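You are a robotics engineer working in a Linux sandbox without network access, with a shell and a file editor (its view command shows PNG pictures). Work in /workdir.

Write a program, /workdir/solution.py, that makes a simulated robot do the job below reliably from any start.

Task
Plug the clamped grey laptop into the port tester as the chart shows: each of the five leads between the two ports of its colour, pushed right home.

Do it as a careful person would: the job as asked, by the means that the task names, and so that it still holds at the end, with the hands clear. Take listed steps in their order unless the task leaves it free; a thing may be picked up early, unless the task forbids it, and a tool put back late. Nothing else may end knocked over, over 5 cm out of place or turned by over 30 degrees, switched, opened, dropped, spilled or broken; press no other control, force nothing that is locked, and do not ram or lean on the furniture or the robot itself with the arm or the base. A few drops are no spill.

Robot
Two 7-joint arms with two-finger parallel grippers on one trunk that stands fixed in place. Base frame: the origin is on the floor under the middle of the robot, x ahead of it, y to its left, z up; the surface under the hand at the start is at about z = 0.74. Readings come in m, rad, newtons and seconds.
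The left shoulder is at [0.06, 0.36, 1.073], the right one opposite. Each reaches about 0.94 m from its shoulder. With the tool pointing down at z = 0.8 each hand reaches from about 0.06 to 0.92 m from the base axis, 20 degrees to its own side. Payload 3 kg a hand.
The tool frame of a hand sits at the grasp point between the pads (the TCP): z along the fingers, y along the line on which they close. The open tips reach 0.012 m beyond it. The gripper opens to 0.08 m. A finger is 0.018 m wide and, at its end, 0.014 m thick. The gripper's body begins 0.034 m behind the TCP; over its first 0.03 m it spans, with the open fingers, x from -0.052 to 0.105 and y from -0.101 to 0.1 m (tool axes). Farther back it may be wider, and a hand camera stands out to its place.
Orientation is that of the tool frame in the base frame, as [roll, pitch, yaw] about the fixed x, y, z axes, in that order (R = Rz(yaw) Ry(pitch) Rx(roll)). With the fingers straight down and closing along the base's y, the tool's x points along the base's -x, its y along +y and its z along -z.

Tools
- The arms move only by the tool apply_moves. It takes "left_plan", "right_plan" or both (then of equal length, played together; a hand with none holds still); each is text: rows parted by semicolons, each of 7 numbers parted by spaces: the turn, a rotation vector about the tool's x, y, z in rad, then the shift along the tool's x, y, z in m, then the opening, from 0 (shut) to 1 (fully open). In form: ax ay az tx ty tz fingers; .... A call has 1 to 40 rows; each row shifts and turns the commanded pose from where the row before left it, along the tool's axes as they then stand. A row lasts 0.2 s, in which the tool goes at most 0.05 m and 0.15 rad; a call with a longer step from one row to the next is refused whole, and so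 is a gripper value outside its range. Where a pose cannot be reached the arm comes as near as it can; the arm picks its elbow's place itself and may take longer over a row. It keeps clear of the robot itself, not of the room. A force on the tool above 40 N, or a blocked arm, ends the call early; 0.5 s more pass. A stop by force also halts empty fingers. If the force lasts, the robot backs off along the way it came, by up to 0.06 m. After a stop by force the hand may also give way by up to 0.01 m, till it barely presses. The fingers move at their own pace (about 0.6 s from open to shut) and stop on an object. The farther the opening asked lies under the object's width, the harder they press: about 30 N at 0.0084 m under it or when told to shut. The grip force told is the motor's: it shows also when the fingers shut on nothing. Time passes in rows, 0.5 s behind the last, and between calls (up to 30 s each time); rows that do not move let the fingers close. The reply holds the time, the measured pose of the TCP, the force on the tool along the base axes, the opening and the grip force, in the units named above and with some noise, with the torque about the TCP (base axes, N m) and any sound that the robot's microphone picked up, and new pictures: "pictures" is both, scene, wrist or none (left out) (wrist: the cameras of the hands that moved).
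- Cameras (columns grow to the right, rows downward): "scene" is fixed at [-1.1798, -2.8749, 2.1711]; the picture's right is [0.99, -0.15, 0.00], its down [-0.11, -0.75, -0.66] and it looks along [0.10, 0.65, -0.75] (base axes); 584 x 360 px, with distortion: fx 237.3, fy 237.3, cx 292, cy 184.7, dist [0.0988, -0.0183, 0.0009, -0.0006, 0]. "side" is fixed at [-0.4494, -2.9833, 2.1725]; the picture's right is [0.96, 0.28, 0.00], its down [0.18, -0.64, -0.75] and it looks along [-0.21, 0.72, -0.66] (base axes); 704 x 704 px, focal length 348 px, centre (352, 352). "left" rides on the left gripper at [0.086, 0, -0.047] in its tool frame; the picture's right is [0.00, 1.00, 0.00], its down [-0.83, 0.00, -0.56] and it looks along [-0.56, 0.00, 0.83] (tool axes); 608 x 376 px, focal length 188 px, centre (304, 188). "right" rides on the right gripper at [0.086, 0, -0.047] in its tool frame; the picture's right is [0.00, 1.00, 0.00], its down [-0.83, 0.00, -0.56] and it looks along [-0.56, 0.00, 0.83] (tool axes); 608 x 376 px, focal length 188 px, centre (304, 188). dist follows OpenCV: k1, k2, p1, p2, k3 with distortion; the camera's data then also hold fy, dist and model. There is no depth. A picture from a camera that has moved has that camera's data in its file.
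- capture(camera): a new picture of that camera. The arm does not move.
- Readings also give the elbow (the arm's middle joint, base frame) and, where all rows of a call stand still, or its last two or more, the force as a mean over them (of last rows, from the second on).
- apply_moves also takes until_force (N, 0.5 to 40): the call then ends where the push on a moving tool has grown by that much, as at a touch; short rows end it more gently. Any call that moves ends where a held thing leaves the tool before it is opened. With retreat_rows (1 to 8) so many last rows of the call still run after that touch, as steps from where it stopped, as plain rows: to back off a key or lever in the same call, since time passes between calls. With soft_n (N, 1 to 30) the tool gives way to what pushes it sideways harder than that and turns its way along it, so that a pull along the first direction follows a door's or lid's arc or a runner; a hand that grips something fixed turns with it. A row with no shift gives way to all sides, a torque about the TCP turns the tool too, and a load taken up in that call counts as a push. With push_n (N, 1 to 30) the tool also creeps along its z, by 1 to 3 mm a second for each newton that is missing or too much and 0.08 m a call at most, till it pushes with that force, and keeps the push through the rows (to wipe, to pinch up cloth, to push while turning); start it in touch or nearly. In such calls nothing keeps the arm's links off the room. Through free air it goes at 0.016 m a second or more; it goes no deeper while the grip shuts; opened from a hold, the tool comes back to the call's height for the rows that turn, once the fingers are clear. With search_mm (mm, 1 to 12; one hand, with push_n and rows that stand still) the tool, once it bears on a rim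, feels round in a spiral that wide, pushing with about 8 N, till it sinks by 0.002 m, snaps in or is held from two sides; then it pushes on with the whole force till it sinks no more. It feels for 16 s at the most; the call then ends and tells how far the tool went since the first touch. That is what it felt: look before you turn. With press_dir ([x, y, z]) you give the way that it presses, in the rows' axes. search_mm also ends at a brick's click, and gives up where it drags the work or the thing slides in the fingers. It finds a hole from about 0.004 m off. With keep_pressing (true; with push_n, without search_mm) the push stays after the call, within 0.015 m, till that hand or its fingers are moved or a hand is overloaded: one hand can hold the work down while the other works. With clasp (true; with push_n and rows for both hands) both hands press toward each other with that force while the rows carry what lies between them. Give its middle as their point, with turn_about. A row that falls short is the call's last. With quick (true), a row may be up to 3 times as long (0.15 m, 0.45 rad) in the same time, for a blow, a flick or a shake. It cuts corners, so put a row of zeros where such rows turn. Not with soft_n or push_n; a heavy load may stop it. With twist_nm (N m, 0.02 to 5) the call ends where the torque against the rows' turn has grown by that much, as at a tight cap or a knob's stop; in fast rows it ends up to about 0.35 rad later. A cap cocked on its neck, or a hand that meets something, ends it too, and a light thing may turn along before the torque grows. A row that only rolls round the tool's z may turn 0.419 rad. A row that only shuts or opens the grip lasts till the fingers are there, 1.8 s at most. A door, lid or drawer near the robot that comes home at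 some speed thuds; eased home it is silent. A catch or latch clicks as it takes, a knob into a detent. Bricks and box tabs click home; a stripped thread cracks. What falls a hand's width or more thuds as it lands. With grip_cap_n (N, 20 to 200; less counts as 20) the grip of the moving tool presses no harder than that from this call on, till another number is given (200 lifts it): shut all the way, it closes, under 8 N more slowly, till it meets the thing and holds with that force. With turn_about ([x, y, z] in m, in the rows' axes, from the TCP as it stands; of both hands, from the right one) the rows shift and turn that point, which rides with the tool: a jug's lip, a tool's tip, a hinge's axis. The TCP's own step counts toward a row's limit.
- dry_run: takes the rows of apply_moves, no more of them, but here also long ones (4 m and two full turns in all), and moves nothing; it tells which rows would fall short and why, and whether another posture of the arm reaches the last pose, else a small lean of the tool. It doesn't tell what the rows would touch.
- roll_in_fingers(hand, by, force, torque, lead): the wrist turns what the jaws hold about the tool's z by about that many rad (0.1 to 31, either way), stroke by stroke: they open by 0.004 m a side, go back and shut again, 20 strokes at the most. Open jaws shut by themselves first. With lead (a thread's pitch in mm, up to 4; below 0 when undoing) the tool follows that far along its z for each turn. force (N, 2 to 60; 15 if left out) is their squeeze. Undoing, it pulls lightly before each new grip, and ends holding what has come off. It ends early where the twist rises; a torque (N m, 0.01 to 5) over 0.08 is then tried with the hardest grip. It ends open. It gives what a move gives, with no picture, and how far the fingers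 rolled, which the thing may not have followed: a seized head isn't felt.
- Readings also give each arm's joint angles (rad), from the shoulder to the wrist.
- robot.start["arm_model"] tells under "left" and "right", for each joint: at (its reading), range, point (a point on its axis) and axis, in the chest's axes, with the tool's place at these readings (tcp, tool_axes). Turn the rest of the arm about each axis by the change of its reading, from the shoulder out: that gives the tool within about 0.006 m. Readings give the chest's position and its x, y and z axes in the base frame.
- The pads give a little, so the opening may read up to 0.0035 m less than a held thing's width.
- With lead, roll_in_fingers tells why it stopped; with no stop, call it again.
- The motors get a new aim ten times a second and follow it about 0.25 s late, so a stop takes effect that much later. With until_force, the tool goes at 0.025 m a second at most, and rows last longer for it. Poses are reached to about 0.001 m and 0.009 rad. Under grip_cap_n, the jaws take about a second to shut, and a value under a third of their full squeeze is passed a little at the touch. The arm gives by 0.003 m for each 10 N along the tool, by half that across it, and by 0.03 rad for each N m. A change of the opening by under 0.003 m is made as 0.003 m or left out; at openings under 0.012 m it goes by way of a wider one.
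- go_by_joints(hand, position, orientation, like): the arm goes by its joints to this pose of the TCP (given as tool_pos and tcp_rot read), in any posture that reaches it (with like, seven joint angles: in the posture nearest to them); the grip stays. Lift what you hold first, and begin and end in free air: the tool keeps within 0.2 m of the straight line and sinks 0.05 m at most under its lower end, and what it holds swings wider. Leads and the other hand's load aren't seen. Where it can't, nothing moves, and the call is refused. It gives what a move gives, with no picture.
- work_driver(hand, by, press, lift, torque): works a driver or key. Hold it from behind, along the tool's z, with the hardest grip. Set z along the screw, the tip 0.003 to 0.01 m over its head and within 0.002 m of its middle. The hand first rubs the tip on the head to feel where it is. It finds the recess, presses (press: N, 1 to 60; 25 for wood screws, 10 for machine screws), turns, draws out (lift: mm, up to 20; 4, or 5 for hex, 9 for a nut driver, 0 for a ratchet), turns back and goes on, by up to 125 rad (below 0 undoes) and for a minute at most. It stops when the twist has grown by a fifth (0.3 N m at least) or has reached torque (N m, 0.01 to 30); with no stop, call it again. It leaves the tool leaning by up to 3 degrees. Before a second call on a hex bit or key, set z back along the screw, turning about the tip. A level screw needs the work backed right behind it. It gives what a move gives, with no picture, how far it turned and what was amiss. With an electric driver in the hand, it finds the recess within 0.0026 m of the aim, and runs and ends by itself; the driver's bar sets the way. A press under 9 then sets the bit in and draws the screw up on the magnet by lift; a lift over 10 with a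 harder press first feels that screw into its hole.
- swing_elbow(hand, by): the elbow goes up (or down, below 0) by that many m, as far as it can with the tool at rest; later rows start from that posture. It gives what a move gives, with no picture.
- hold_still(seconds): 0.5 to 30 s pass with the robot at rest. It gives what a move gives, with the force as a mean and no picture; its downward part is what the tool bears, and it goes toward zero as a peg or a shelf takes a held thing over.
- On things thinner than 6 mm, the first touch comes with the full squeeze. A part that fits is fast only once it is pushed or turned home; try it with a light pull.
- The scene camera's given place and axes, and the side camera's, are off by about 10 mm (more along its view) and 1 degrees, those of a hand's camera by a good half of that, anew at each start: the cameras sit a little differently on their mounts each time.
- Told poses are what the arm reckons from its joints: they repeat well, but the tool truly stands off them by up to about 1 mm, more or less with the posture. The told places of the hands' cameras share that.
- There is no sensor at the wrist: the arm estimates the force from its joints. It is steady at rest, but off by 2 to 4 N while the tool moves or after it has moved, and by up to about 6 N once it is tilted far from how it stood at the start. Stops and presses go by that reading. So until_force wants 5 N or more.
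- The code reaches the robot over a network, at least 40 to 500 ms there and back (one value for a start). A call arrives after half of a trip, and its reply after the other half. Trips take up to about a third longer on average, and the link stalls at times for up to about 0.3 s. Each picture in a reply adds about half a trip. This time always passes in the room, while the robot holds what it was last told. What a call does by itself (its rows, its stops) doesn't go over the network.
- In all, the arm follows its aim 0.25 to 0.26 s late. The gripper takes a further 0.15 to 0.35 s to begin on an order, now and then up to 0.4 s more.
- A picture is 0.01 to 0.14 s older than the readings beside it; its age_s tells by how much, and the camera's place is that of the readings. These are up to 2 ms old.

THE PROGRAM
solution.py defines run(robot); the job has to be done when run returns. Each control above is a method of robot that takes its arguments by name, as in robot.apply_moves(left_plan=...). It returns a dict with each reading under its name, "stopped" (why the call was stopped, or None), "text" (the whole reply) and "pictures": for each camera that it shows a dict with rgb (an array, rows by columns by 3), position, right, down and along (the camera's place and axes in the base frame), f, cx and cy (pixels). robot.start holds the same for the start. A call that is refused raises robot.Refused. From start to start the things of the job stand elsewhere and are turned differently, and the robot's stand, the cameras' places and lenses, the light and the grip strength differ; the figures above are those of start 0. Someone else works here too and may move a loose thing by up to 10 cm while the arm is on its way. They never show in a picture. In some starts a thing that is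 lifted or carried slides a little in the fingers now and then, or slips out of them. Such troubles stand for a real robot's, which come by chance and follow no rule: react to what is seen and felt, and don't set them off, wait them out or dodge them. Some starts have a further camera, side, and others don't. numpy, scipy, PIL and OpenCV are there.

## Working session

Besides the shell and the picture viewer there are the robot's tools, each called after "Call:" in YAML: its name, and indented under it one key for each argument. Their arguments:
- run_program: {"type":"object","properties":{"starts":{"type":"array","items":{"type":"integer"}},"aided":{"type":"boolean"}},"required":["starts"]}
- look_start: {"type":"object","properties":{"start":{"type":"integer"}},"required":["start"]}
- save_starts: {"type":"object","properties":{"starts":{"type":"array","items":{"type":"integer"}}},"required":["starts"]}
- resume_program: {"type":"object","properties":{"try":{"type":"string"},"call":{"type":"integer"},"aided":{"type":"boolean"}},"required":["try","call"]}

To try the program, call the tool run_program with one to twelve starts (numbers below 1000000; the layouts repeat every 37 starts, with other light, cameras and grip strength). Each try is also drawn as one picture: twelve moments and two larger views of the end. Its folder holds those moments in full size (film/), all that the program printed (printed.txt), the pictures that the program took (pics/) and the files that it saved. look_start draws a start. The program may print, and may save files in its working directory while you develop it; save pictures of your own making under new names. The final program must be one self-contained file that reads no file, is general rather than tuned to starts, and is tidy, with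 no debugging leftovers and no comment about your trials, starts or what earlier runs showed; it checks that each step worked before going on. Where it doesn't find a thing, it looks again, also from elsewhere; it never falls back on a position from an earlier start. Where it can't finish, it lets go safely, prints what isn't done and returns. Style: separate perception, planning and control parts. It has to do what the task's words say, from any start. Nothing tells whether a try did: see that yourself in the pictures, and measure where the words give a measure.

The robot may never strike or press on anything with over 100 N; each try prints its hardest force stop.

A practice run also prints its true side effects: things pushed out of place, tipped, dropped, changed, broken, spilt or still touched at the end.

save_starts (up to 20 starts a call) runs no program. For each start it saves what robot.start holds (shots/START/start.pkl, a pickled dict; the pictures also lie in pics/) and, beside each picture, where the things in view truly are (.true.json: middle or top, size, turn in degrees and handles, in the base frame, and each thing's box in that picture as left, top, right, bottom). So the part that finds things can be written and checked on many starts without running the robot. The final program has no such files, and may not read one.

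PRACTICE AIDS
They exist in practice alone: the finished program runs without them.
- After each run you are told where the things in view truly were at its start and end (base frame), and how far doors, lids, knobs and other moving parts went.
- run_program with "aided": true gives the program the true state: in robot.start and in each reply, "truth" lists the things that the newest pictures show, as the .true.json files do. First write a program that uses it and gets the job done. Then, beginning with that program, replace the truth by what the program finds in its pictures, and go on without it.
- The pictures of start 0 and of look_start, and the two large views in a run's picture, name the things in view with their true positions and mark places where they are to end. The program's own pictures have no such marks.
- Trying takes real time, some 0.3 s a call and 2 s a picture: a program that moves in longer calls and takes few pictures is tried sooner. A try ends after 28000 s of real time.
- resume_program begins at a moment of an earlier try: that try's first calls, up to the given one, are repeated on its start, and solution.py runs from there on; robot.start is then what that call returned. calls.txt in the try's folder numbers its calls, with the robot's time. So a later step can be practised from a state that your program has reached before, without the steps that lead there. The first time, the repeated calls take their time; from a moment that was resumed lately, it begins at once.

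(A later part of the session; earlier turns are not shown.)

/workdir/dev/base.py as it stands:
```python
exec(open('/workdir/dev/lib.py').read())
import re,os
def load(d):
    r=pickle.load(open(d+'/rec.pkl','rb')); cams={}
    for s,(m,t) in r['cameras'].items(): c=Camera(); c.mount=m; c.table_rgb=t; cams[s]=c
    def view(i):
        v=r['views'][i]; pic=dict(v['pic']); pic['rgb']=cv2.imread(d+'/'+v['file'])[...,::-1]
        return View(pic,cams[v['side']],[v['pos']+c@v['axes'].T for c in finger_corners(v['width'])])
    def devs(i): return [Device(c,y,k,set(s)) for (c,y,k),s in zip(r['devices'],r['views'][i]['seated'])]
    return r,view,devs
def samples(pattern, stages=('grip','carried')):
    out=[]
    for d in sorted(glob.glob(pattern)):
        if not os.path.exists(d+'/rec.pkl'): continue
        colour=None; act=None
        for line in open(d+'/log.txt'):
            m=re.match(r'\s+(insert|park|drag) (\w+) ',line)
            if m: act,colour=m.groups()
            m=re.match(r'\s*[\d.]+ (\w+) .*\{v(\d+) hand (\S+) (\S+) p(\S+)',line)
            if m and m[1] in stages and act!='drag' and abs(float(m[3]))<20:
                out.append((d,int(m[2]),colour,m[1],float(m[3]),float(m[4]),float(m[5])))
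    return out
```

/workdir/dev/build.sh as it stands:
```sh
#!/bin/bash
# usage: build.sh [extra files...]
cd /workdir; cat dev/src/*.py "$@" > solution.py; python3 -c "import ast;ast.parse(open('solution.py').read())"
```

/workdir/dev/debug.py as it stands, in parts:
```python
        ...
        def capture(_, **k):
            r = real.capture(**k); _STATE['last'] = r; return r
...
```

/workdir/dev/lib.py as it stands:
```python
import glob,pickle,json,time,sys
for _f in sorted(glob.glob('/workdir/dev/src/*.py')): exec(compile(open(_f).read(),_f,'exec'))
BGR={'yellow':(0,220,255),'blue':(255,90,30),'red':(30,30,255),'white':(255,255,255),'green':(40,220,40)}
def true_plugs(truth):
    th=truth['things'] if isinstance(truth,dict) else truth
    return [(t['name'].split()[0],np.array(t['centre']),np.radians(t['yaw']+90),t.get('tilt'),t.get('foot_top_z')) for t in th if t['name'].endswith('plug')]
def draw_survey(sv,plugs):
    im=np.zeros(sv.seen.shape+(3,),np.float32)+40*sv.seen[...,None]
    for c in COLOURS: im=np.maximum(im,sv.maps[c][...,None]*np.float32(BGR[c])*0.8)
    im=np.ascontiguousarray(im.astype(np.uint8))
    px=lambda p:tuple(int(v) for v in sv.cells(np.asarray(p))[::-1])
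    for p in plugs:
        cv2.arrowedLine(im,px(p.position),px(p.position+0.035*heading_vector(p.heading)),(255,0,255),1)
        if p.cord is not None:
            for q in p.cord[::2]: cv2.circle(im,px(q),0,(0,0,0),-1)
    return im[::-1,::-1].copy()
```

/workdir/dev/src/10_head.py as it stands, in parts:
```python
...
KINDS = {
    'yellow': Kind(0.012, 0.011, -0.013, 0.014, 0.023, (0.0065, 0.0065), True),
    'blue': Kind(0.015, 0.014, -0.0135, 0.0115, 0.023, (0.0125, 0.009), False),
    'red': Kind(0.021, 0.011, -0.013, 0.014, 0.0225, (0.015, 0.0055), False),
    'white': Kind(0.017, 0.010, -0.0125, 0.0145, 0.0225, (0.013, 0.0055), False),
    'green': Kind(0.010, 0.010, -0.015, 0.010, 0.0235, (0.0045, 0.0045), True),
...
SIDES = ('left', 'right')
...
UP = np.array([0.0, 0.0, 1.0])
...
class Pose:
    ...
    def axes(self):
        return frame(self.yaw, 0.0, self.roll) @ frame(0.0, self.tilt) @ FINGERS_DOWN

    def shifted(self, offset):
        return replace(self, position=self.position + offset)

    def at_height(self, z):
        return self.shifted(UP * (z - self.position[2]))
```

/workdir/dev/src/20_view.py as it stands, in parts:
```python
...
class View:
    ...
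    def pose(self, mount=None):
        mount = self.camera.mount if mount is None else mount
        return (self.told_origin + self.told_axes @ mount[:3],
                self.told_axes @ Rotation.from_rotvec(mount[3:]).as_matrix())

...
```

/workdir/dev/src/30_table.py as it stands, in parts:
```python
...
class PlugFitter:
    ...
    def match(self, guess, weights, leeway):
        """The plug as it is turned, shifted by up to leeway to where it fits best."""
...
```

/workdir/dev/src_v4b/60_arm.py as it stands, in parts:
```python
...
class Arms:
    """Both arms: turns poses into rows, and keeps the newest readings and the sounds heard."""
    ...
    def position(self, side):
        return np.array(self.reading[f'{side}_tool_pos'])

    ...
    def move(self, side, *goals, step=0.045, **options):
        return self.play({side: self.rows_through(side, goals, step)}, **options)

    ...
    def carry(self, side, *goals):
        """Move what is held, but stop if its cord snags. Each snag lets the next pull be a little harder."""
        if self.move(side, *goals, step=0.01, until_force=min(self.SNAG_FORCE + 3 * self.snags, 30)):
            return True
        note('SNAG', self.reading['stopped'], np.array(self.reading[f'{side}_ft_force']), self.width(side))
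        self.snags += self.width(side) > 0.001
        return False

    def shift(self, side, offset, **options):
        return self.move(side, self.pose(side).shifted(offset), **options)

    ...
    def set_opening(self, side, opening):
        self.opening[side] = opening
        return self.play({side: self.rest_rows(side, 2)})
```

```bash
cd /workdir; sed -n 40,53p runs/024_start9/log.txt | cut -c1-140; for r in 025_start0 025_start1; do echo $r; n=$(grep -n "STOP travel" runs/$r/log.txt | head -1 | cut -d: -f1); sed -n "$((n-9)),$((n+1))p" runs/$r/log.txt | cut -c1-140; t=$(sed -n "${n}p" runs/$r/log.txt | awk '{print $1}'); grep -B4 " $t s" runs/$r/calls.txt; done; grep -l "STOP travel" runs/02[2-5]*/log.txt
```

```text
 230.0 done True {} elbow 0.3212
 232.8 STEP 6 pic 39 b0.98 r0.81 r0.66 w0.92 w0.89 g0.96 g0.96 
     insert blue T right at [-0.074 -0.11] head -36 yaw -36 tilt 0.3 open 0.05 cost 1 1
 238.4 close up 0.9749 [1.6 -1.2 0] 2 0
 244.0 down [0.7 -0.1 0.4] None 2.1
 246.1 grip 0.0142 [0.9 0.1 0.6] {v40 hand -0 -9 p0 ext0}
 255.2 carried 0.0142 None {v41 hand 0 -8 p0 port -45.0 1.8 0.5 ext0}
 261.9 search [-9.7 -2.9 -0.8] {v42 hand -0 -9 p-2 port -14.0 -1.2 -0.5 ext2}
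 271.2 SNAG stop 15 (right changed by as mu [3.8 -1.7 -5.4] 0.0142
 276.7 SNAG stop 9 (right changed by as muc [5.5 6.6 -2.8] 0.0142
 285.8 laid 0.0142 None
 289.4 done False {} elbow 0.346
 291.4 STOP travel stopped in row 6 (right hand): the force on the tool passed its limit at 55 N (the readings are from after the stop); the
 293.9 restored left [0.4 0.5 -0 1.8 0.1 1.1 0.3] True None
025_start0
 243.7 STEP 6 pic 44 b0.95 r0.95 r0.74 w0.98 w0.95 g0.95 g0.94 
     insert blue T right at [-0.05 -0.089] head -3 yaw -39 tilt 0.3 open 0.055 cost 2.64 2.64
 249.0 close up 0.951 [-0.1 0 0] 0.05235 -0.05236
 254.8 down [-0.2 -0.2 2] None 1.4
 256.9 grip 0.0142 [-0.2 -0.3 1.9] {v45 hand 8 -9 p0 ext0}
 268.1 inspect True True v46 {v47 hand 7 -10 p-1 ext1}
 276.1 carried 0.0142 None {v48 hand 8 -9 p0 port -38.6 -0.6 1.6 ext0}
 284.1 search [-1.2 0.8 0.6] SNAP {v49 hand 7 -9 p-1 port 1.4 0.4 1.6 ext1}
 287.9 done True {} elbow 0.3451
 290.8 STOP travel stopped in row 6 (right hand): the force on the tool passed its limit at 49 N (the readings are from after the stop); the
 292.8 restored left [0.4 0.5 -0 1.8 0.1 1.1 0.3] True None
129 284.1 s apply_moves
130 284.5 s capture
131 286.4 s apply_moves
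132 287.9 s apply_moves
133 290.8 s apply_moves
025_start1
 570.0 STEP 24 pic 104 b0.85 b0.80 g0.95 g0.95 
     insert blue T left at [-0.056 -0.091] head 6 yaw -30 tilt 0.3 open 0.043 cost 4.49 4.91
 578.0 close up 0.927 [3.1 -0.7 0] 3.162 0
 582.8 down [-0.1 0.1 1.6] None -1.6
 584.8 grip 0.0141 [0 0.2 1.6] {v105 hand 5 -9 p0 ext0}
 594.6 inspect True True v106 {v107 hand 7 -9 p0 ext0}
 601.3 carried 0.0141 None {v108 hand 6 -8 p0 port -40.1 0.7 0.8 ext0}
 608.2 search [1 -1 0.2] SNAP {v109 hand 5 -8 p-2 port 1.9 -0.3 1.8 ext1}
 610.9 done True {} elbow 0.3081
 613.6 STOP travel stopped in row 6 (left hand): the force on the tool passed its limit at 49 N (the readings are from after the stop); the 
 614.8 restored left [0.5 0.2 0.1 2.3 0.1 0.8 0.5] False stopped (left passed its limit at 52 N (t
286 608.2 s apply_moves
287 608.4 s capture
288 609.7 s apply_moves
289 610.9 s apply_moves
290 613.6 s apply_moves
runs/022_start26/log.txt
runs/024_start9/log.txt
runs/025_start0/log.txt
runs/025_start1/log.txt
```

```bash
cd /workdir; cat > dev/exp_hook.py <<'E'
def note(*a): pass
class Job: pass
def run(robot):
    arms = Arms(robot); side = min(SIDES, key=lambda s: arms.position(s)[2]); sign = 1 if side == 'left' else -1
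    def rep(tag):
        r = arms.reading; A = arms.axes(side)
        print(tag, 'STOP' if r['stopped'] else 'free', np.round(arms.position(side), 3), np.round(arms.pose(side).angles, 2), 'F', np.round(np.array(r[f'{side}_ft_force']) @ A, 1), 'T', np.round(np.array(r[f'{side}_torque']) @ A, 2), dict(+arms.sounds))
    def rise(tag):
        free = arms.move(side, arms.pose(side).at_height(0.74 + 0.25), step=0.005, until_force=8); rep(tag); return free
    rep('start')
    if rise('rise'): return
    arms.shift(side, UP * -0.03); arms.set_opening(side, 0.08)
    if rise('open'): return
    robot.capture(camera=side)
    base = arms.pose(side).shifted((-0.03, 0, -0.04))
    for yaw, tilt, roll in TRIALS:
        arms.move(side, replace(arms.pose(side), position=base.position), step=0.02)
        arms.move(side, replace(base, yaw=yaw, tilt=tilt, roll=roll), until_force=25); rep('  turned')
        if rise('trial'): return
        robot.capture(camera=side)
E
echo "TRIALS=[(0,0,0.8),(0,0,-0.8),(1.4,0,0),(-1.4,0,0)]" > /tmp/tr.py; dev/build.sh dev/exp_hook.py /tmp/tr.py
```

```text
(no output)
```

Call:
resume_program:
  try: "025_start0"
  call: 132
  aided: true

```text
start 0: the program ran to its end; ended at 308 s after 8 calls; force stops 0; side effects: none; picture: runs/026_start0/film.png
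truly, at the start (base frame, m): yellow power lead middle [0.622, 0.183, 0.743]; yellow power plug middle [0.666, 0.049, 0.745], turned -170.0 degrees; yellow power plug middle [0.628, 0.042, 0.745], turned -170.0 degrees; blue network lead middle [0.669, -0.258, 0.743]; blue network plug middle [0.671, -0.115, 0.747], turned 7.0 degrees; blue network plug middle [0.633, -0.12, 0.747], turned 7.0 degrees; red screen lead middle [0.514, 0.058, 0.743]; red screen plug middle [0.529, -0.08, 0.745], turned -180.0 degrees; red screen plug middle [0.491, -0.08, 0.745], turned -180.0 degrees; white data lead middle [0.449, -0.322, 0.743]; white data plug middle [0.498, -0.19, 0.745], turned -12.0 degrees; white data plug middle [0.461, -0.182, 0.745], turned -12.0 degrees; green sound lead middle [0.533, 0.234, 0.742]; green sound plug middle [0.495, 0.096, 0.745], turned 157.0 degrees; green sound plug middle [0.46, 0.111, 0.745], turned 157.0 degrees
truly, at the end (base frame, m): yellow power lead middle [0.656, 0.025, 0.783]; yellow power plug middle [0.713, 0.21, 0.792], turned -88.0 degrees; yellow power plug middle [0.713, -0.137, 0.792], turned -94.0 degrees; blue network lead middle [0.594, 0.036, 0.767]; blue network plug middle [0.716, -0.095, 0.792], turned -91.0 degrees; blue network plug middle [0.716, 0.168, 0.792], turned -89.0 degrees; red screen lead middle [0.525, 0.104, 0.743]; red screen plug middle [0.574, -0.038, 0.746], turned -148.0 degrees; red screen plug middle [0.564, 0.011, 0.747], turned -124.0 degrees; white data plug middle [0.498, -0.19, 0.745], turned -12.0 degrees; green sound lead middle [0.532, 0.234, 0.742]; green sound plug middle [0.495, 0.096, 0.745], turned 158.0 degrees; green sound plug middle [0.459, 0.111, 0.745], turned 159.0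 degrees; port test chart middle [0.947, -0.225, 0.873], turned -90.0 degrees
start free [ 0.709 -0.095  0.854] [-0.01  0.29  0.01] F [ 2.3 -0.5  2.5] T [0.09 0.08 0.08] {}
rise STOP [ 0.709 -0.095  0.881] [-0.01  0.29  0.01] F [ 2.8 -1.5  3.9] T [-0.05 -0.08  0.05] {}
open STOP [ 0.708 -0.094  0.876] [-0.01  0.28  0.02] F [2.7 0.3 2.4] T [-0.27 -0.08  0.03] {}
  turned free [ 0.681 -0.099  0.839] [-0.01  0.    0.79] F [-0.7 -2.3 -9.6] T [0.68 0.12 0.13] {}
trial free [ 0.679 -0.096  0.985] [-0.  -0.   0.8] F [ 0.2 -0.   0. ] T [-0.11  0.07  0.14] {}
```

Call:
resume_program:
  try: "024_start9"
  call: 127
  aided: true

```text
start 9: the program ran to its end; ended at 328 s after 21 calls; force stops 0; side effects: pt power lead is still touched; picture: runs/027_start9/film.png
truly, at the start (base frame, m): yellow power lead middle [0.687, 0.237, 0.743]; yellow power plug middle [0.685, 0.096, 0.745], turned 143.0 degrees; yellow power plug middle [0.654, 0.119, 0.745], turned 143.0 degrees; blue network lead middle [0.658, -0.283, 0.743]; blue network plug middle [0.635, -0.143, 0.747], turned 17.0 degrees; blue network plug middle [0.599, -0.154, 0.747], turned 17.0 degrees; red screen lead middle [0.612, 0.079, 0.743]; red screen plug middle [0.625, -0.063, 0.745], turned 156.0 degrees; red screen plug middle [0.591, -0.048, 0.745], turned 156.0 degrees; white data lead middle [0.465, -0.209, 0.743]; white data plug middle [0.518, -0.079, 0.745], turned -15.0 degrees; white data plug middle [0.482, -0.069, 0.745], turned -14.0 degrees; green sound lead middle [0.415, 0.224, 0.742]; green sound plug middle [0.475, 0.094, 0.745], turned -162.0 degrees; green sound plug middle [0.439, 0.083, 0.745], turned -162.0 degrees
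truly, at the end (base frame, m): yellow power lead middle [0.663, -0.004, 0.834]; yellow power plug middle [0.712, 0.209, 0.792], turned -86.0 degrees; yellow power plug middle [0.713, -0.138, 0.794], turned -91.0 degrees; blue network lead middle [0.575, 0.037, 0.761]; blue network plug middle [0.644, -0.146, 0.747], turned -130.0 degrees; blue network plug middle [0.716, 0.168, 0.792], turned -89.0 degrees; red screen lead middle [0.637, 0.051, 0.743]; red screen plug middle [0.627, -0.069, 0.745], turned 129.0 degrees; red screen plug middle [0.593, -0.061, 0.745], turned 120.0 degrees; white data lead middle [0.465, -0.209, 0.743]; white data plug middle [0.519, -0.078, 0.745], turned -14.0 degrees; white data plug middle [0.482, -0.069, 0.745], turned -15.0 degrees; green sound lead middle [0.415, 0.224, 0.742]; green sound plug middle [0.475, 0.094, 0.745], turned -162.0 degrees; green sound plug middle [0.439, 0.083, 0.745], turned -162.0 degrees; port test chart middle [0.947, -0.225, 0.873], turned -90.0 degrees
start free [ 0.642 -0.148  0.855] [-0.64  0.3   0.  ] F [-0.2  1.2  1.4] T [0.13 0.01 0.02] {}
rise STOP [ 0.642 -0.148  0.88 ] [-0.64  0.29 -0.  ] F [1.8 5.3 3.8] T [ 0.48 -0.04 -0.07] {}
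open STOP [ 0.643 -0.148  0.896] [-0.64  0.29 -0.01] F [-0.   2.2  3.3] T [0.47 0.1  0.01] {}
  turned free [ 0.616 -0.146  0.852] [-0.03 -0.02  0.78] F [-12.8  -5.1  17.4] T [0.8  0.37 0.74] {}
trial STOP [ 0.618 -0.145  0.853] [-0.06 -0.03  0.76] F [-9.2 -2.9 11.3] T [0.56 0.36 0.43] {}
  turned free [ 0.609 -0.149  0.861] [ 0.01  0.02 -0.78] F [-2.2 -0.3 -2.8] T [0.03 0.3  0.17] {}
trial STOP [ 0.611 -0.151  0.907] [-0.01  0.03 -0.79] F [-3.4  3.1  1. ] T [0.35 0.14 0.2 ] {}
  turned STOP [ 0.62  -0.143  0.854] [ 0.76  0.02 -0.35] F [-13.9  -1.4   7.2] T [0.26 0.57 0.83] {}
trial STOP [ 0.623 -0.143  0.861] [ 0.74  0.03 -0.36] F [-11.7  -1.2   7.2] T [0.29 0.51 0.53] {}
  turned free [ 0.607 -0.15   0.859] [-1.37 -0.   -0.02] F [1.3 2.  1.2] T [ 0.36 -0.01  0.05] {}
trial STOP [ 0.607 -0.15   0.878] [-1.36 -0.   -0.03] F [1.2 2.3 2.4] T [0.3  0.14 0.03] {}
```

Call:
resume_program:
  try: "025_start1"
  call: 289
  aided: true

```text
start 1: the program ran to its end; ended at 628 s after 8 calls; force stops 0; side effects: none; picture: runs/028_start1/film.png
truly, at the start (base frame, m): yellow power lead middle [0.449, 0.113, 0.743]; yellow power plug middle [0.494, -0.011, 0.745], turned -149.0 degrees; yellow power plug middle [0.461, -0.03, 0.745], turned -149.0 degrees; blue network lead middle [0.403, -0.223, 0.745]; blue network plug middle [0.503, -0.12, 0.747], turned -35.0 degrees; blue network plug middle [0.474, -0.1, 0.747], turned -30.0 degrees; red screen lead middle [0.383, 0.167, 0.743]; red screen plug middle [0.424, 0.033, 0.745], turned -170.0 degrees; red screen plug middle [0.387, 0.026, 0.745], turned -170.0 degrees; white data lead middle [0.355, -0.226, 0.744]; white data plug middle [0.4, -0.093, 0.745], turned -17.0 degrees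; port test chart middle [0.786, -0.235, 0.873], turned -90.0 degrees
truly, at the end (base frame, m): yellow power lead middle [0.505, 0.026, 0.785]; yellow power plug middle [0.563, -0.137, 0.791], turned -92.0 degrees; blue network lead middle [0.435, -0.08, 0.755]; blue network plug middle [0.566, -0.096, 0.792], turned -90.0 degrees; red screen lead middle [0.479, -0.068, 0.766]; red screen plug middle [0.563, 0.125, 0.792], turned -87.0 degrees; red screen plug middle [0.563, -0.263, 0.792], turned -92.0 degrees; white data lead middle [0.447, -0.057, 0.769]; white data plug middle [0.563, -0.179, 0.792], turned -90.0 degrees; white data plug middle [0.563, 0.083, 0.792], turned -87.0 degrees; port test chart middle [0.786, -0.235, 0.873], turned -90.0 degrees
start free [ 0.561 -0.096  0.852] [-0.    0.27  0.01] F [ 4.9 -1.   6. ] T [-0.24 -0.14  0.29] {}
rise STOP [ 0.56  -0.097  0.874] [-0.01  0.27  0.02] F [ 4.  -2.5  7.7] T [-0.24  0.12  0.31] {}
open STOP [ 0.56  -0.096  0.87 ] [-0.    0.27  0.03] F [ 5.5 -1.3  5.4] T [-0.45 -0.12  0.33] {}
  turned free [ 0.531 -0.102  0.834] [-0.    0.01  0.78] F [-1.3 -4.1 -9. ] T [ 0.05 -0.22 -0.11] {}
trial free [ 0.53  -0.102  0.986] [-0.01 -0.    0.8 ] F [ 0.7 -3.3 -0.1] T [-0.55 -0.12  0.03] {}
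```

```bash
cd /workdir; ls runs/027_start9/pics runs/026_start0/pics | head -20; python3 - <<'E'
import cv2,glob,numpy as np
f=sorted(glob.glob('runs/027_start9/pics/*.png'))+sorted(glob.glob('runs/026_start0/pics/*.png'))[:1]
ims=[cv2.imread(x) for x in f][-6:]
ims+= [0*ims[0]]*(6-len(ims))
cv2.imwrite('view/a.png',np.vstack([np.hstack(ims[i:i+2]) for i in (0,2,4)]))
print(f)
E
```

```text
runs/026_start0/pics:
170_right.json
170_right.png

runs/027_start9/pics:
163_right.json
163_right.png
168_right.json
168_right.png
172_right.json
172_right.png
177_right.json
177_right.png
181_right.json
181_right.png
['runs/027_start9/pics/163_right.png', 'runs/027_start9/pics/168_right.png', 'runs/027_start9/pics/172_right.png', 'runs/027_start9/pics/177_right.png', 'runs/027_start9/pics/181_right.png', 'runs/026_start0/pics/170_right.png']
```

View /workdir/view/a.png

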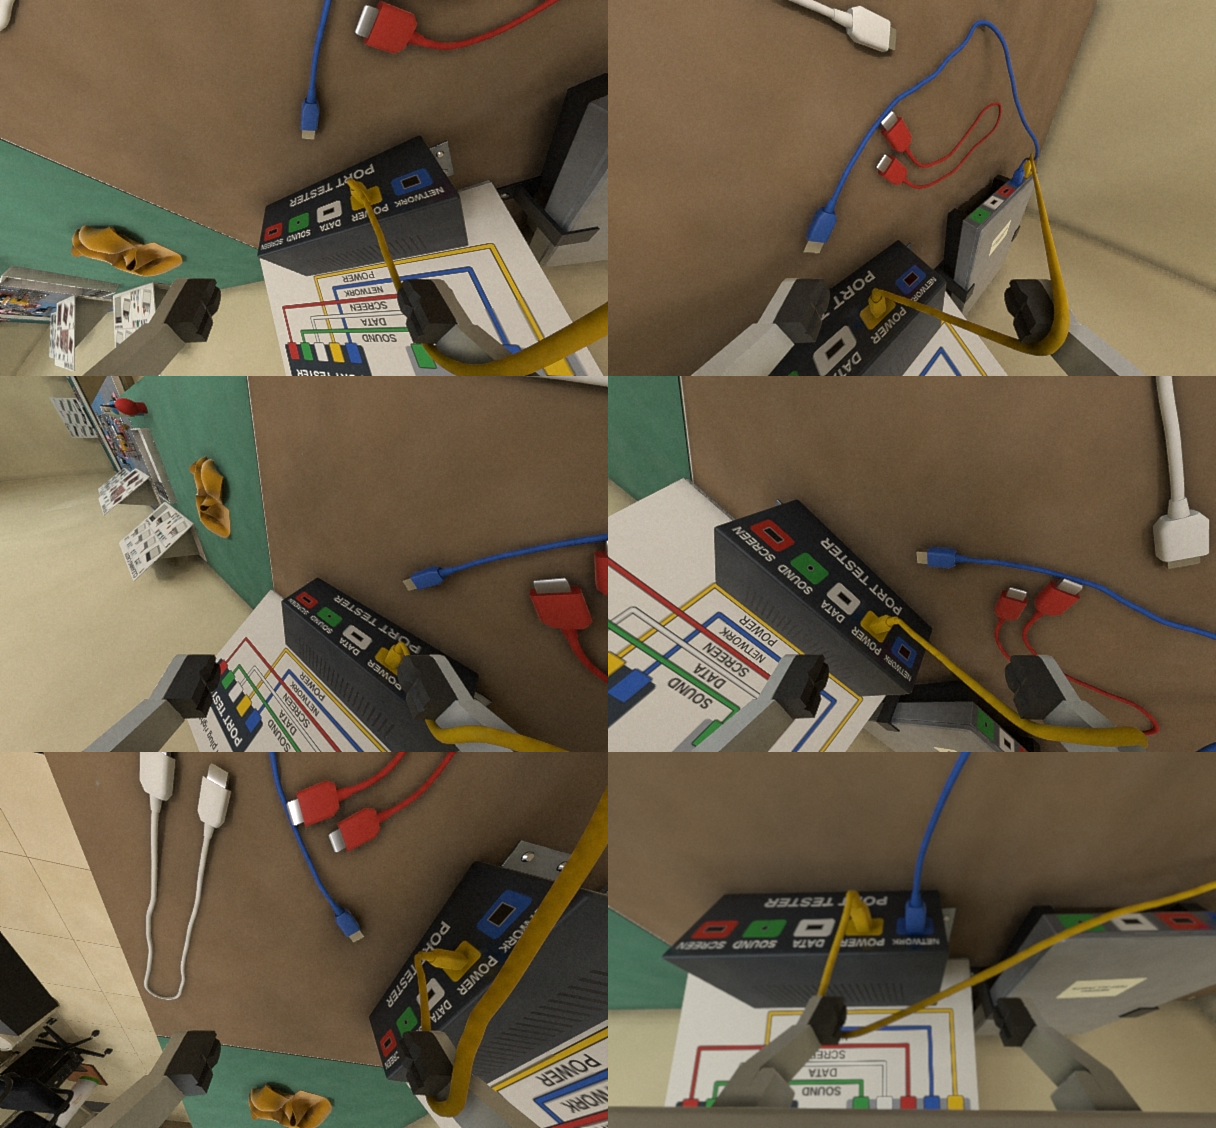

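```bash
cd /workdir; cat > dev/exp_hook.py <<'E'
def note(*a): pass
def run(robot):
    arms = Arms(robot); side = min(SIDES, key=lambda s: arms.position(s)[2])
    p = arms.position(side); mid = np.array([0.727 if p[0] > 0.6 else 0.577, -0.027, 0.74])
    def rep(tag):
        r = arms.reading; A = arms.axes(side)
        print(tag, 'STOP' if r['stopped'] else 'free', np.round(arms.position(side) - mid, 3), np.round(arms.pose(side).angles, 2), 'F', np.round(np.array(r[f'{side}_ft_force']) @ A, 1), 'T', np.round(np.array(r[f'{side}_torque']) @ A, 2), dict(+arms.sounds))
    def rise(tag):
        free = arms.move(side, arms.pose(side).at_height(0.74 + 0.25), step=0.005, until_force=8); rep(tag); return free
    arms.opening[side] = 0.08
    if rise('rise'): return
    way = np.sign((np.array(arms.reading[f'{side}_torque']) @ arms.axes(side))[0]) * FLIP
    for k in range(4):
        yaw = way * (1.57 if (way > 0) == (side == 'right') else 1.2)
        arms.move(side, arms.pose(side).at_height(mid[2] + 0.105), step=0.02)
        arms.move(side, replace(arms.pose(side), position=mid + (-0.09, 0, 0.105), tilt=0.0), step=0.01, until_force=12); rep('  moved')
        arms.move(side, replace(arms.pose(side), yaw=yaw), until_force=15); rep('  turned')
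        if rise('trial'): return
        way = -way
E
echo "FLIP=1" > /tmp/tr.py; dev/build.sh dev/exp_hook.py /tmp/tr.py
```

```text
(no output)
```

Call:
resume_program:
  try: "024_start9"
  call: 127

```text
start 9: the program ran to its end; ended at 311 s after 5 calls; force stops 0; side effects: none; picture: runs/029_start9/film.png
truly, at the start (base frame, m): yellow power lead middle [0.687, 0.237, 0.743]; yellow power plug middle [0.685, 0.096, 0.745], turned 143.0 degrees; yellow power plug middle [0.654, 0.119, 0.745], turned 143.0 degrees; blue network lead middle [0.658, -0.283, 0.743]; blue network plug middle [0.635, -0.143, 0.747], turned 17.0 degrees; blue network plug middle [0.599, -0.154, 0.747], turned 17.0 degrees; red screen lead middle [0.612, 0.079, 0.743]; red screen plug middle [0.625, -0.063, 0.745], turned 156.0 degrees; red screen plug middle [0.591, -0.048, 0.745], turned 156.0 degrees; white data lead middle [0.465, -0.209, 0.743]; white data plug middle [0.518, -0.079, 0.745], turned -15.0 degrees; white data plug middle [0.482, -0.069, 0.745], turned -14.0 degrees; green sound lead middle [0.415, 0.224, 0.742]; green sound plug middle [0.475, 0.094, 0.745], turned -162.0 degrees; green sound plug middle [0.439, 0.083, 0.745], turned -162.0 degrees
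truly, at the end (base frame, m): yellow power lead middle [0.646, 0.017, 0.782]; yellow power plug middle [0.713, 0.209, 0.792], turned -87.0 degrees; yellow power plug middle [0.713, -0.138, 0.793], turned -91.0 degrees; blue network lead middle [0.573, 0.038, 0.756]; blue network plug middle [0.644, -0.146, 0.747], turned -130.0 degrees; blue network plug middle [0.716, 0.168, 0.792], turned -89.0 degrees; red screen lead middle [0.637, 0.051, 0.743]; red screen plug middle [0.627, -0.069, 0.745], turned 129.0 degrees; red screen plug middle [0.593, -0.061, 0.745], turned 120.0 degrees; white data lead middle [0.465, -0.209, 0.743]; white data plug middle [0.519, -0.078, 0.745], turned -14.0 degrees; white data plug middle [0.482, -0.069, 0.745], turned -15.0 degrees; green sound lead middle [0.415, 0.224, 0.742]; green sound plug middle [0.475, 0.094, 0.745], turned -162.0 degrees; green sound plug middle [0.439, 0.083, 0.745], turned -162.0 degrees; port test chart middle [0.947, -0.225, 0.873], turned -90.0 degrees
rise STOP [-0.085 -0.121  0.158] [-0.64  0.29 -0.01] F [-0.2  2.7  4.2] T [ 0.54  0.26 -0.02] {}
  moved free [-0.09   0.001  0.105] [-0.64  0.01 -0.  ] F [-0.8  0.2 -0.5] T [0.04 0.1  0.02] {}
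  turned free [-0.09   0.001  0.105] [ 1.57  0.01 -0.01] F [-1.4 -0.7 -0.7] T [-0.14  0.22  0.02] {}
trial free [-0.089 -0.001  0.249] [ 1.56  0.01 -0.01] F [ 1.  -1.8  1.1] T [-0.34 -0.07  0.17] {}
```

Call:
resume_program:
  try: "025_start0"
  call: 132
  aided: true

```text
start 0: the program ran to its end; ended at 306 s after 5 calls; force stops 0; side effects: none; picture: runs/030_start0/film.png
truly, at the start (base frame, m): yellow power lead middle [0.622, 0.183, 0.743]; yellow power plug middle [0.666, 0.049, 0.745], turned -170.0 degrees; yellow power plug middle [0.628, 0.042, 0.745], turned -170.0 degrees; blue network lead middle [0.669, -0.258, 0.743]; blue network plug middle [0.671, -0.115, 0.747], turned 7.0 degrees; blue network plug middle [0.633, -0.12, 0.747], turned 7.0 degrees; red screen lead middle [0.514, 0.058, 0.743]; red screen plug middle [0.529, -0.08, 0.745], turned -180.0 degrees; red screen plug middle [0.491, -0.08, 0.745], turned -180.0 degrees; white data lead middle [0.449, -0.322, 0.743]; white data plug middle [0.498, -0.19, 0.745], turned -12.0 degrees; white data plug middle [0.461, -0.182, 0.745], turned -12.0 degrees; green sound lead middle [0.533, 0.234, 0.742]; green sound plug middle [0.495, 0.096, 0.745], turned 157.0 degrees; green sound plug middle [0.46, 0.111, 0.745], turned 157.0 degrees
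truly, at the end (base frame, m): yellow power lead middle [0.658, 0.024, 0.782]; yellow power plug middle [0.713, 0.21, 0.792], turned -88.0 degrees; yellow power plug middle [0.713, -0.138, 0.792], turned -91.0 degrees; blue network lead middle [0.594, 0.036, 0.768]; blue network plug middle [0.716, -0.095, 0.792], turned -91.0 degrees; blue network plug middle [0.716, 0.168, 0.792], turned -89.0 degrees; red screen lead middle [0.525, 0.104, 0.743]; red screen plug middle [0.574, -0.038, 0.746], turned -148.0 degrees; red screen plug middle [0.564, 0.011, 0.747], turned -124.0 degrees; white data lead middle [0.449, -0.322, 0.743]; white data plug middle [0.498, -0.19, 0.745], turned -12.0 degrees; white data plug middle [0.46, -0.182, 0.745], turned -13.0 degrees; green sound lead middle [0.532, 0.234, 0.742]; green sound plug middle [0.495, 0.096, 0.745], turned 158.0 degrees; green sound plug middle [0.459, 0.111, 0.745], turned 159.0 degrees; port test chart middle [0.947, -0.225, 0.873], turned -90.0 degrees
rise STOP [-0.018 -0.067  0.133] [-0.01  0.29  0.01] F [2.6 1.3 3.6] T [-0.11 -0.09  0.06] {}
  moved free [-0.091  0.001  0.106] [-0.01 -0.   -0.  ] F [-0.1 -1.5 -0.6] T [-0.24 -0.05 -0.07] {}
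  turned free [-0.09   0.001  0.106] [-1.2  -0.01 -0.  ] F [0.3 1.3 0.2] T [ 0.19 -0.05  0.16] {}
trial free [-0.091  0.002  0.25 ] [-1.19 -0.01 -0.  ] F [ 1.2 -1.   2.1] T [ 0.15 -0.33 -0.14] {}
```

Call:
resume_program:
  try: "025_start1"
  call: 289
  aided: true

```text
start 1: the program ran to its end; ended at 628 s after 5 calls; force stops 0; side effects: none; picture: runs/031_start1/film.png
truly, at the start (base frame, m): yellow power lead middle [0.449, 0.113, 0.743]; yellow power plug middle [0.494, -0.011, 0.745], turned -149.0 degrees; yellow power plug middle [0.461, -0.03, 0.745], turned -149.0 degrees; blue network lead middle [0.403, -0.223, 0.745]; blue network plug middle [0.503, -0.12, 0.747], turned -35.0 degrees; blue network plug middle [0.474, -0.1, 0.747], turned -30.0 degrees; red screen lead middle [0.383, 0.167, 0.743]; red screen plug middle [0.424, 0.033, 0.745], turned -170.0 degrees; red screen plug middle [0.387, 0.026, 0.745], turned -170.0 degrees; white data lead middle [0.355, -0.226, 0.744]; white data plug middle [0.4, -0.093, 0.745], turned -17.0 degrees; port test chart middle [0.786, -0.235, 0.873], turned -90.0 degrees
truly, at the end (base frame, m): yellow power lead middle [0.506, 0.026, 0.787]; yellow power plug middle [0.563, -0.138, 0.792], turned -91.0 degrees; blue network lead middle [0.435, -0.08, 0.755]; blue network plug middle [0.566, -0.096, 0.792], turned -90.0 degrees; blue network plug middle [0.459, -0.065, 0.75], turned -81.0 degrees; red screen lead middle [0.479, -0.069, 0.767]; red screen plug middle [0.563, 0.125, 0.792], turned -87.0 degrees; red screen plug middle [0.563, -0.263, 0.792], turned -92.0 degrees; white data lead middle [0.447, -0.057, 0.769]; white data plug middle [0.563,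 -0.179, 0.792], turned -90.0 degrees; white data plug middle [0.563, 0.083, 0.792], turned -87.0 degrees; port test chart middle [0.786, -0.235, 0.873], turned -90.0 degrees
rise STOP [-0.018 -0.066  0.127] [-0.    0.26  0.04] F [ 3.8 -0.7  7.4] T [-0.44  0.02  0.32] {}
  moved free [-0.09  -0.     0.105] [0.   0.   0.03] F [-0.1 -1.4  2.4] T [-0.25 -0.08  0.05] {}
  turned free [-0.09  -0.     0.105] [-1.57  0.01  0.03] F [-1.9 -2.   2.4] T [-0.17  0.25  0.17] {}
trial free [-0.089  0.001  0.249] [-1.57  0.01  0.03] F [-1.2 -1.   2.7] T [0.04 0.24 0.17] {}
```

```bash
cd /workdir; cat > dev/t_regrip.py <<'E'
exec(open('/workdir/dev/base.py').read())
out=[]
for d in sorted(glob.glob(sys.argv[1])):
    if not os.path.exists(d+'/log.txt'): continue
    L=open(d+'/log.txt').read().split('\n')
    for i,l in enumerate(L):
        m=re.match(r'\s+(insert|park|drag) (\w+) ',l)
        if m: c=m[2]
        m=re.match(r'\s*[\d.]+ search \[(\S+) (\S+) (\S+)\] \{v\d+ hand (\S+) (\S+) p(\S+) port (\S+) (\S+) (\S+)',l)
        if not m: continue
        k=KINDS[c]; depth=float(m[1])+(k.tip-k.front)*1000
        rest=[]
        for x in L[i+1:]:
            w=x.split()
            if len(w)<2 or w[1] in('done','carried','nose','laid','SNAG'): break
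            rest.append(w[1][0]+('!' if 'SNAP' in x else ''))
        out.append((round(depth,1),c[0],'true %.0f'%(float(m[7])+(k.tip-k.front)*1000),'p'+m[6],'h%s,%s'%(m[4],m[5]),''.join(rest)+'>'+(w[1] if len(w)>1 else '')))
for o in sorted(out):
    if o[0]>2: print(*o,end=' | ')
print('\nbelow 2:',sum(o[0]<=2 for o in out))
E
python3 dev/t_regrip.py 'runs/02[2-5]_*'
```

```text
2.4 y true 6 p10 h5,-11 >nose | 3.3 w true 2 p-3 h-0,-7 >nose | 3.7 b true 1 p10 h-1,-5 >done | 3.7 r true 3 p-18 h-0,-10 rfbrrrr>done | 3.7 r true 4 p-6 h1,-8 rf!>done | 4.0 b true 2 p-14 h-0,-4 >done | 4.0 b true 7 p-28 h6,-1 >done | 4.4 w true 2 p13 h-2,-10 rfbrSrSrr>done | 4.6 r true 2 p-12 h-2,-7 rfbrrrr>done | 4.6 w true 4 p-15 h-0,-10 >done | 4.8 w true 5 p43 h2,-20 >done | 4.9 w true 2 p11 h0,-13 rfbrrrrS>done | 5.4 w true 4 p-12 h2,-7 >done | 5.5 y true 7 p4 h5,-15 rf!>done | 5.6 b true 7 p7 h3,-2 rf!>done | 5.7 g true 2 p15 h3,-5 >done | 5.9 b true 5 p-10 h1,-6 rfb!>done | 5.9 w true 6 p-7 h1,-5 rf!>done | 6.2 w true 2 p3 h-3,-8 rf!>done | 6.4 y true 6 p-6 h-2,-6 rf!>done | 6.4 y true 8 p12 h5,-10 rfbrrrr>nose | 6.7 r true 5 p-8 h2,-7 rf!>done | 6.9 g true 6 p-8 h3,-8 rf!>done | 6.9 w true 6 p-4 h0,-9 rf!>done | 6.9 y true 7 p1 h2,-9 rf!>done | 7.0 g true 5 p13 h1,-12 rfbrrrr>nose | 7.1 y true 6 p-6 h-1,-7 rf!>done | 7.3 w true 7 p-4 h-0,-9 rf!>done | 7.4 y true 8 p-11 h1,-5 rf!>done | 7.5 b true 6 p-4 h-0,-6 rf!>done | 7.6 y true 6 p-7 h-1,-7 rf!>done | 7.7 y true 6 p-12 h-3,-5 rf!>done | 8.0 g true 8 p0 h3,-9 rf!>done | 8.3 b true 7 p-4 h0,-7 rf!>done | 8.4 y true 6 p-12 h-1,-4 rfb!>done | 8.5 b true 7 p-6 h1,-5 rf!>done | 8.6 b true 6 p-7 h1,-7 rf!>done | 8.6 y true 8 p-5 h0,-6 rf!>done | 9.4 y true 7 p-5 h-2,-6 rf!>done | 9.8 g true 8 p-6 h3,-8 rf!>done | 10.0 b true 9 p-1 h4,-10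 rSf!H>done | 10.2 b true 6 p-9 h-2,-5 rf!>done | 10.3 b true -3 p-17 h-11,-7 >done | 10.6 w true 8 p-5 h-2,-7 r!>done | 11.0 g true 9 p-1 h1,-9 rf!>done | 11.3 b true 10 p-3 h1,-6 rf!>done | 11.5 g true 10 p-3 h2,-7 rf!>done | 12.0 g true 11 p-2 h3,-5 rf!>done | 12.1 r true 8 p17 h-3,-5 >done | 13.0 r true 11 p-71 h2,-15 >done | 13.7 g true 12 p-2 h4,-10 rfbrrrr>nose | 14.5 y true 3 p-2 h-11,-6 rfbrrrr>done | 15.0 g true 10 p1 h-1,-9 rfbrrrr>nose | 15.4 y true 12 p-61 h-0,-19 >done | 16.0 g true 9 p-1 h-3,-8 rf!>done | 16.6 g true 11 p0 h-2,-4 rf!>done | 
below 2: 13
```

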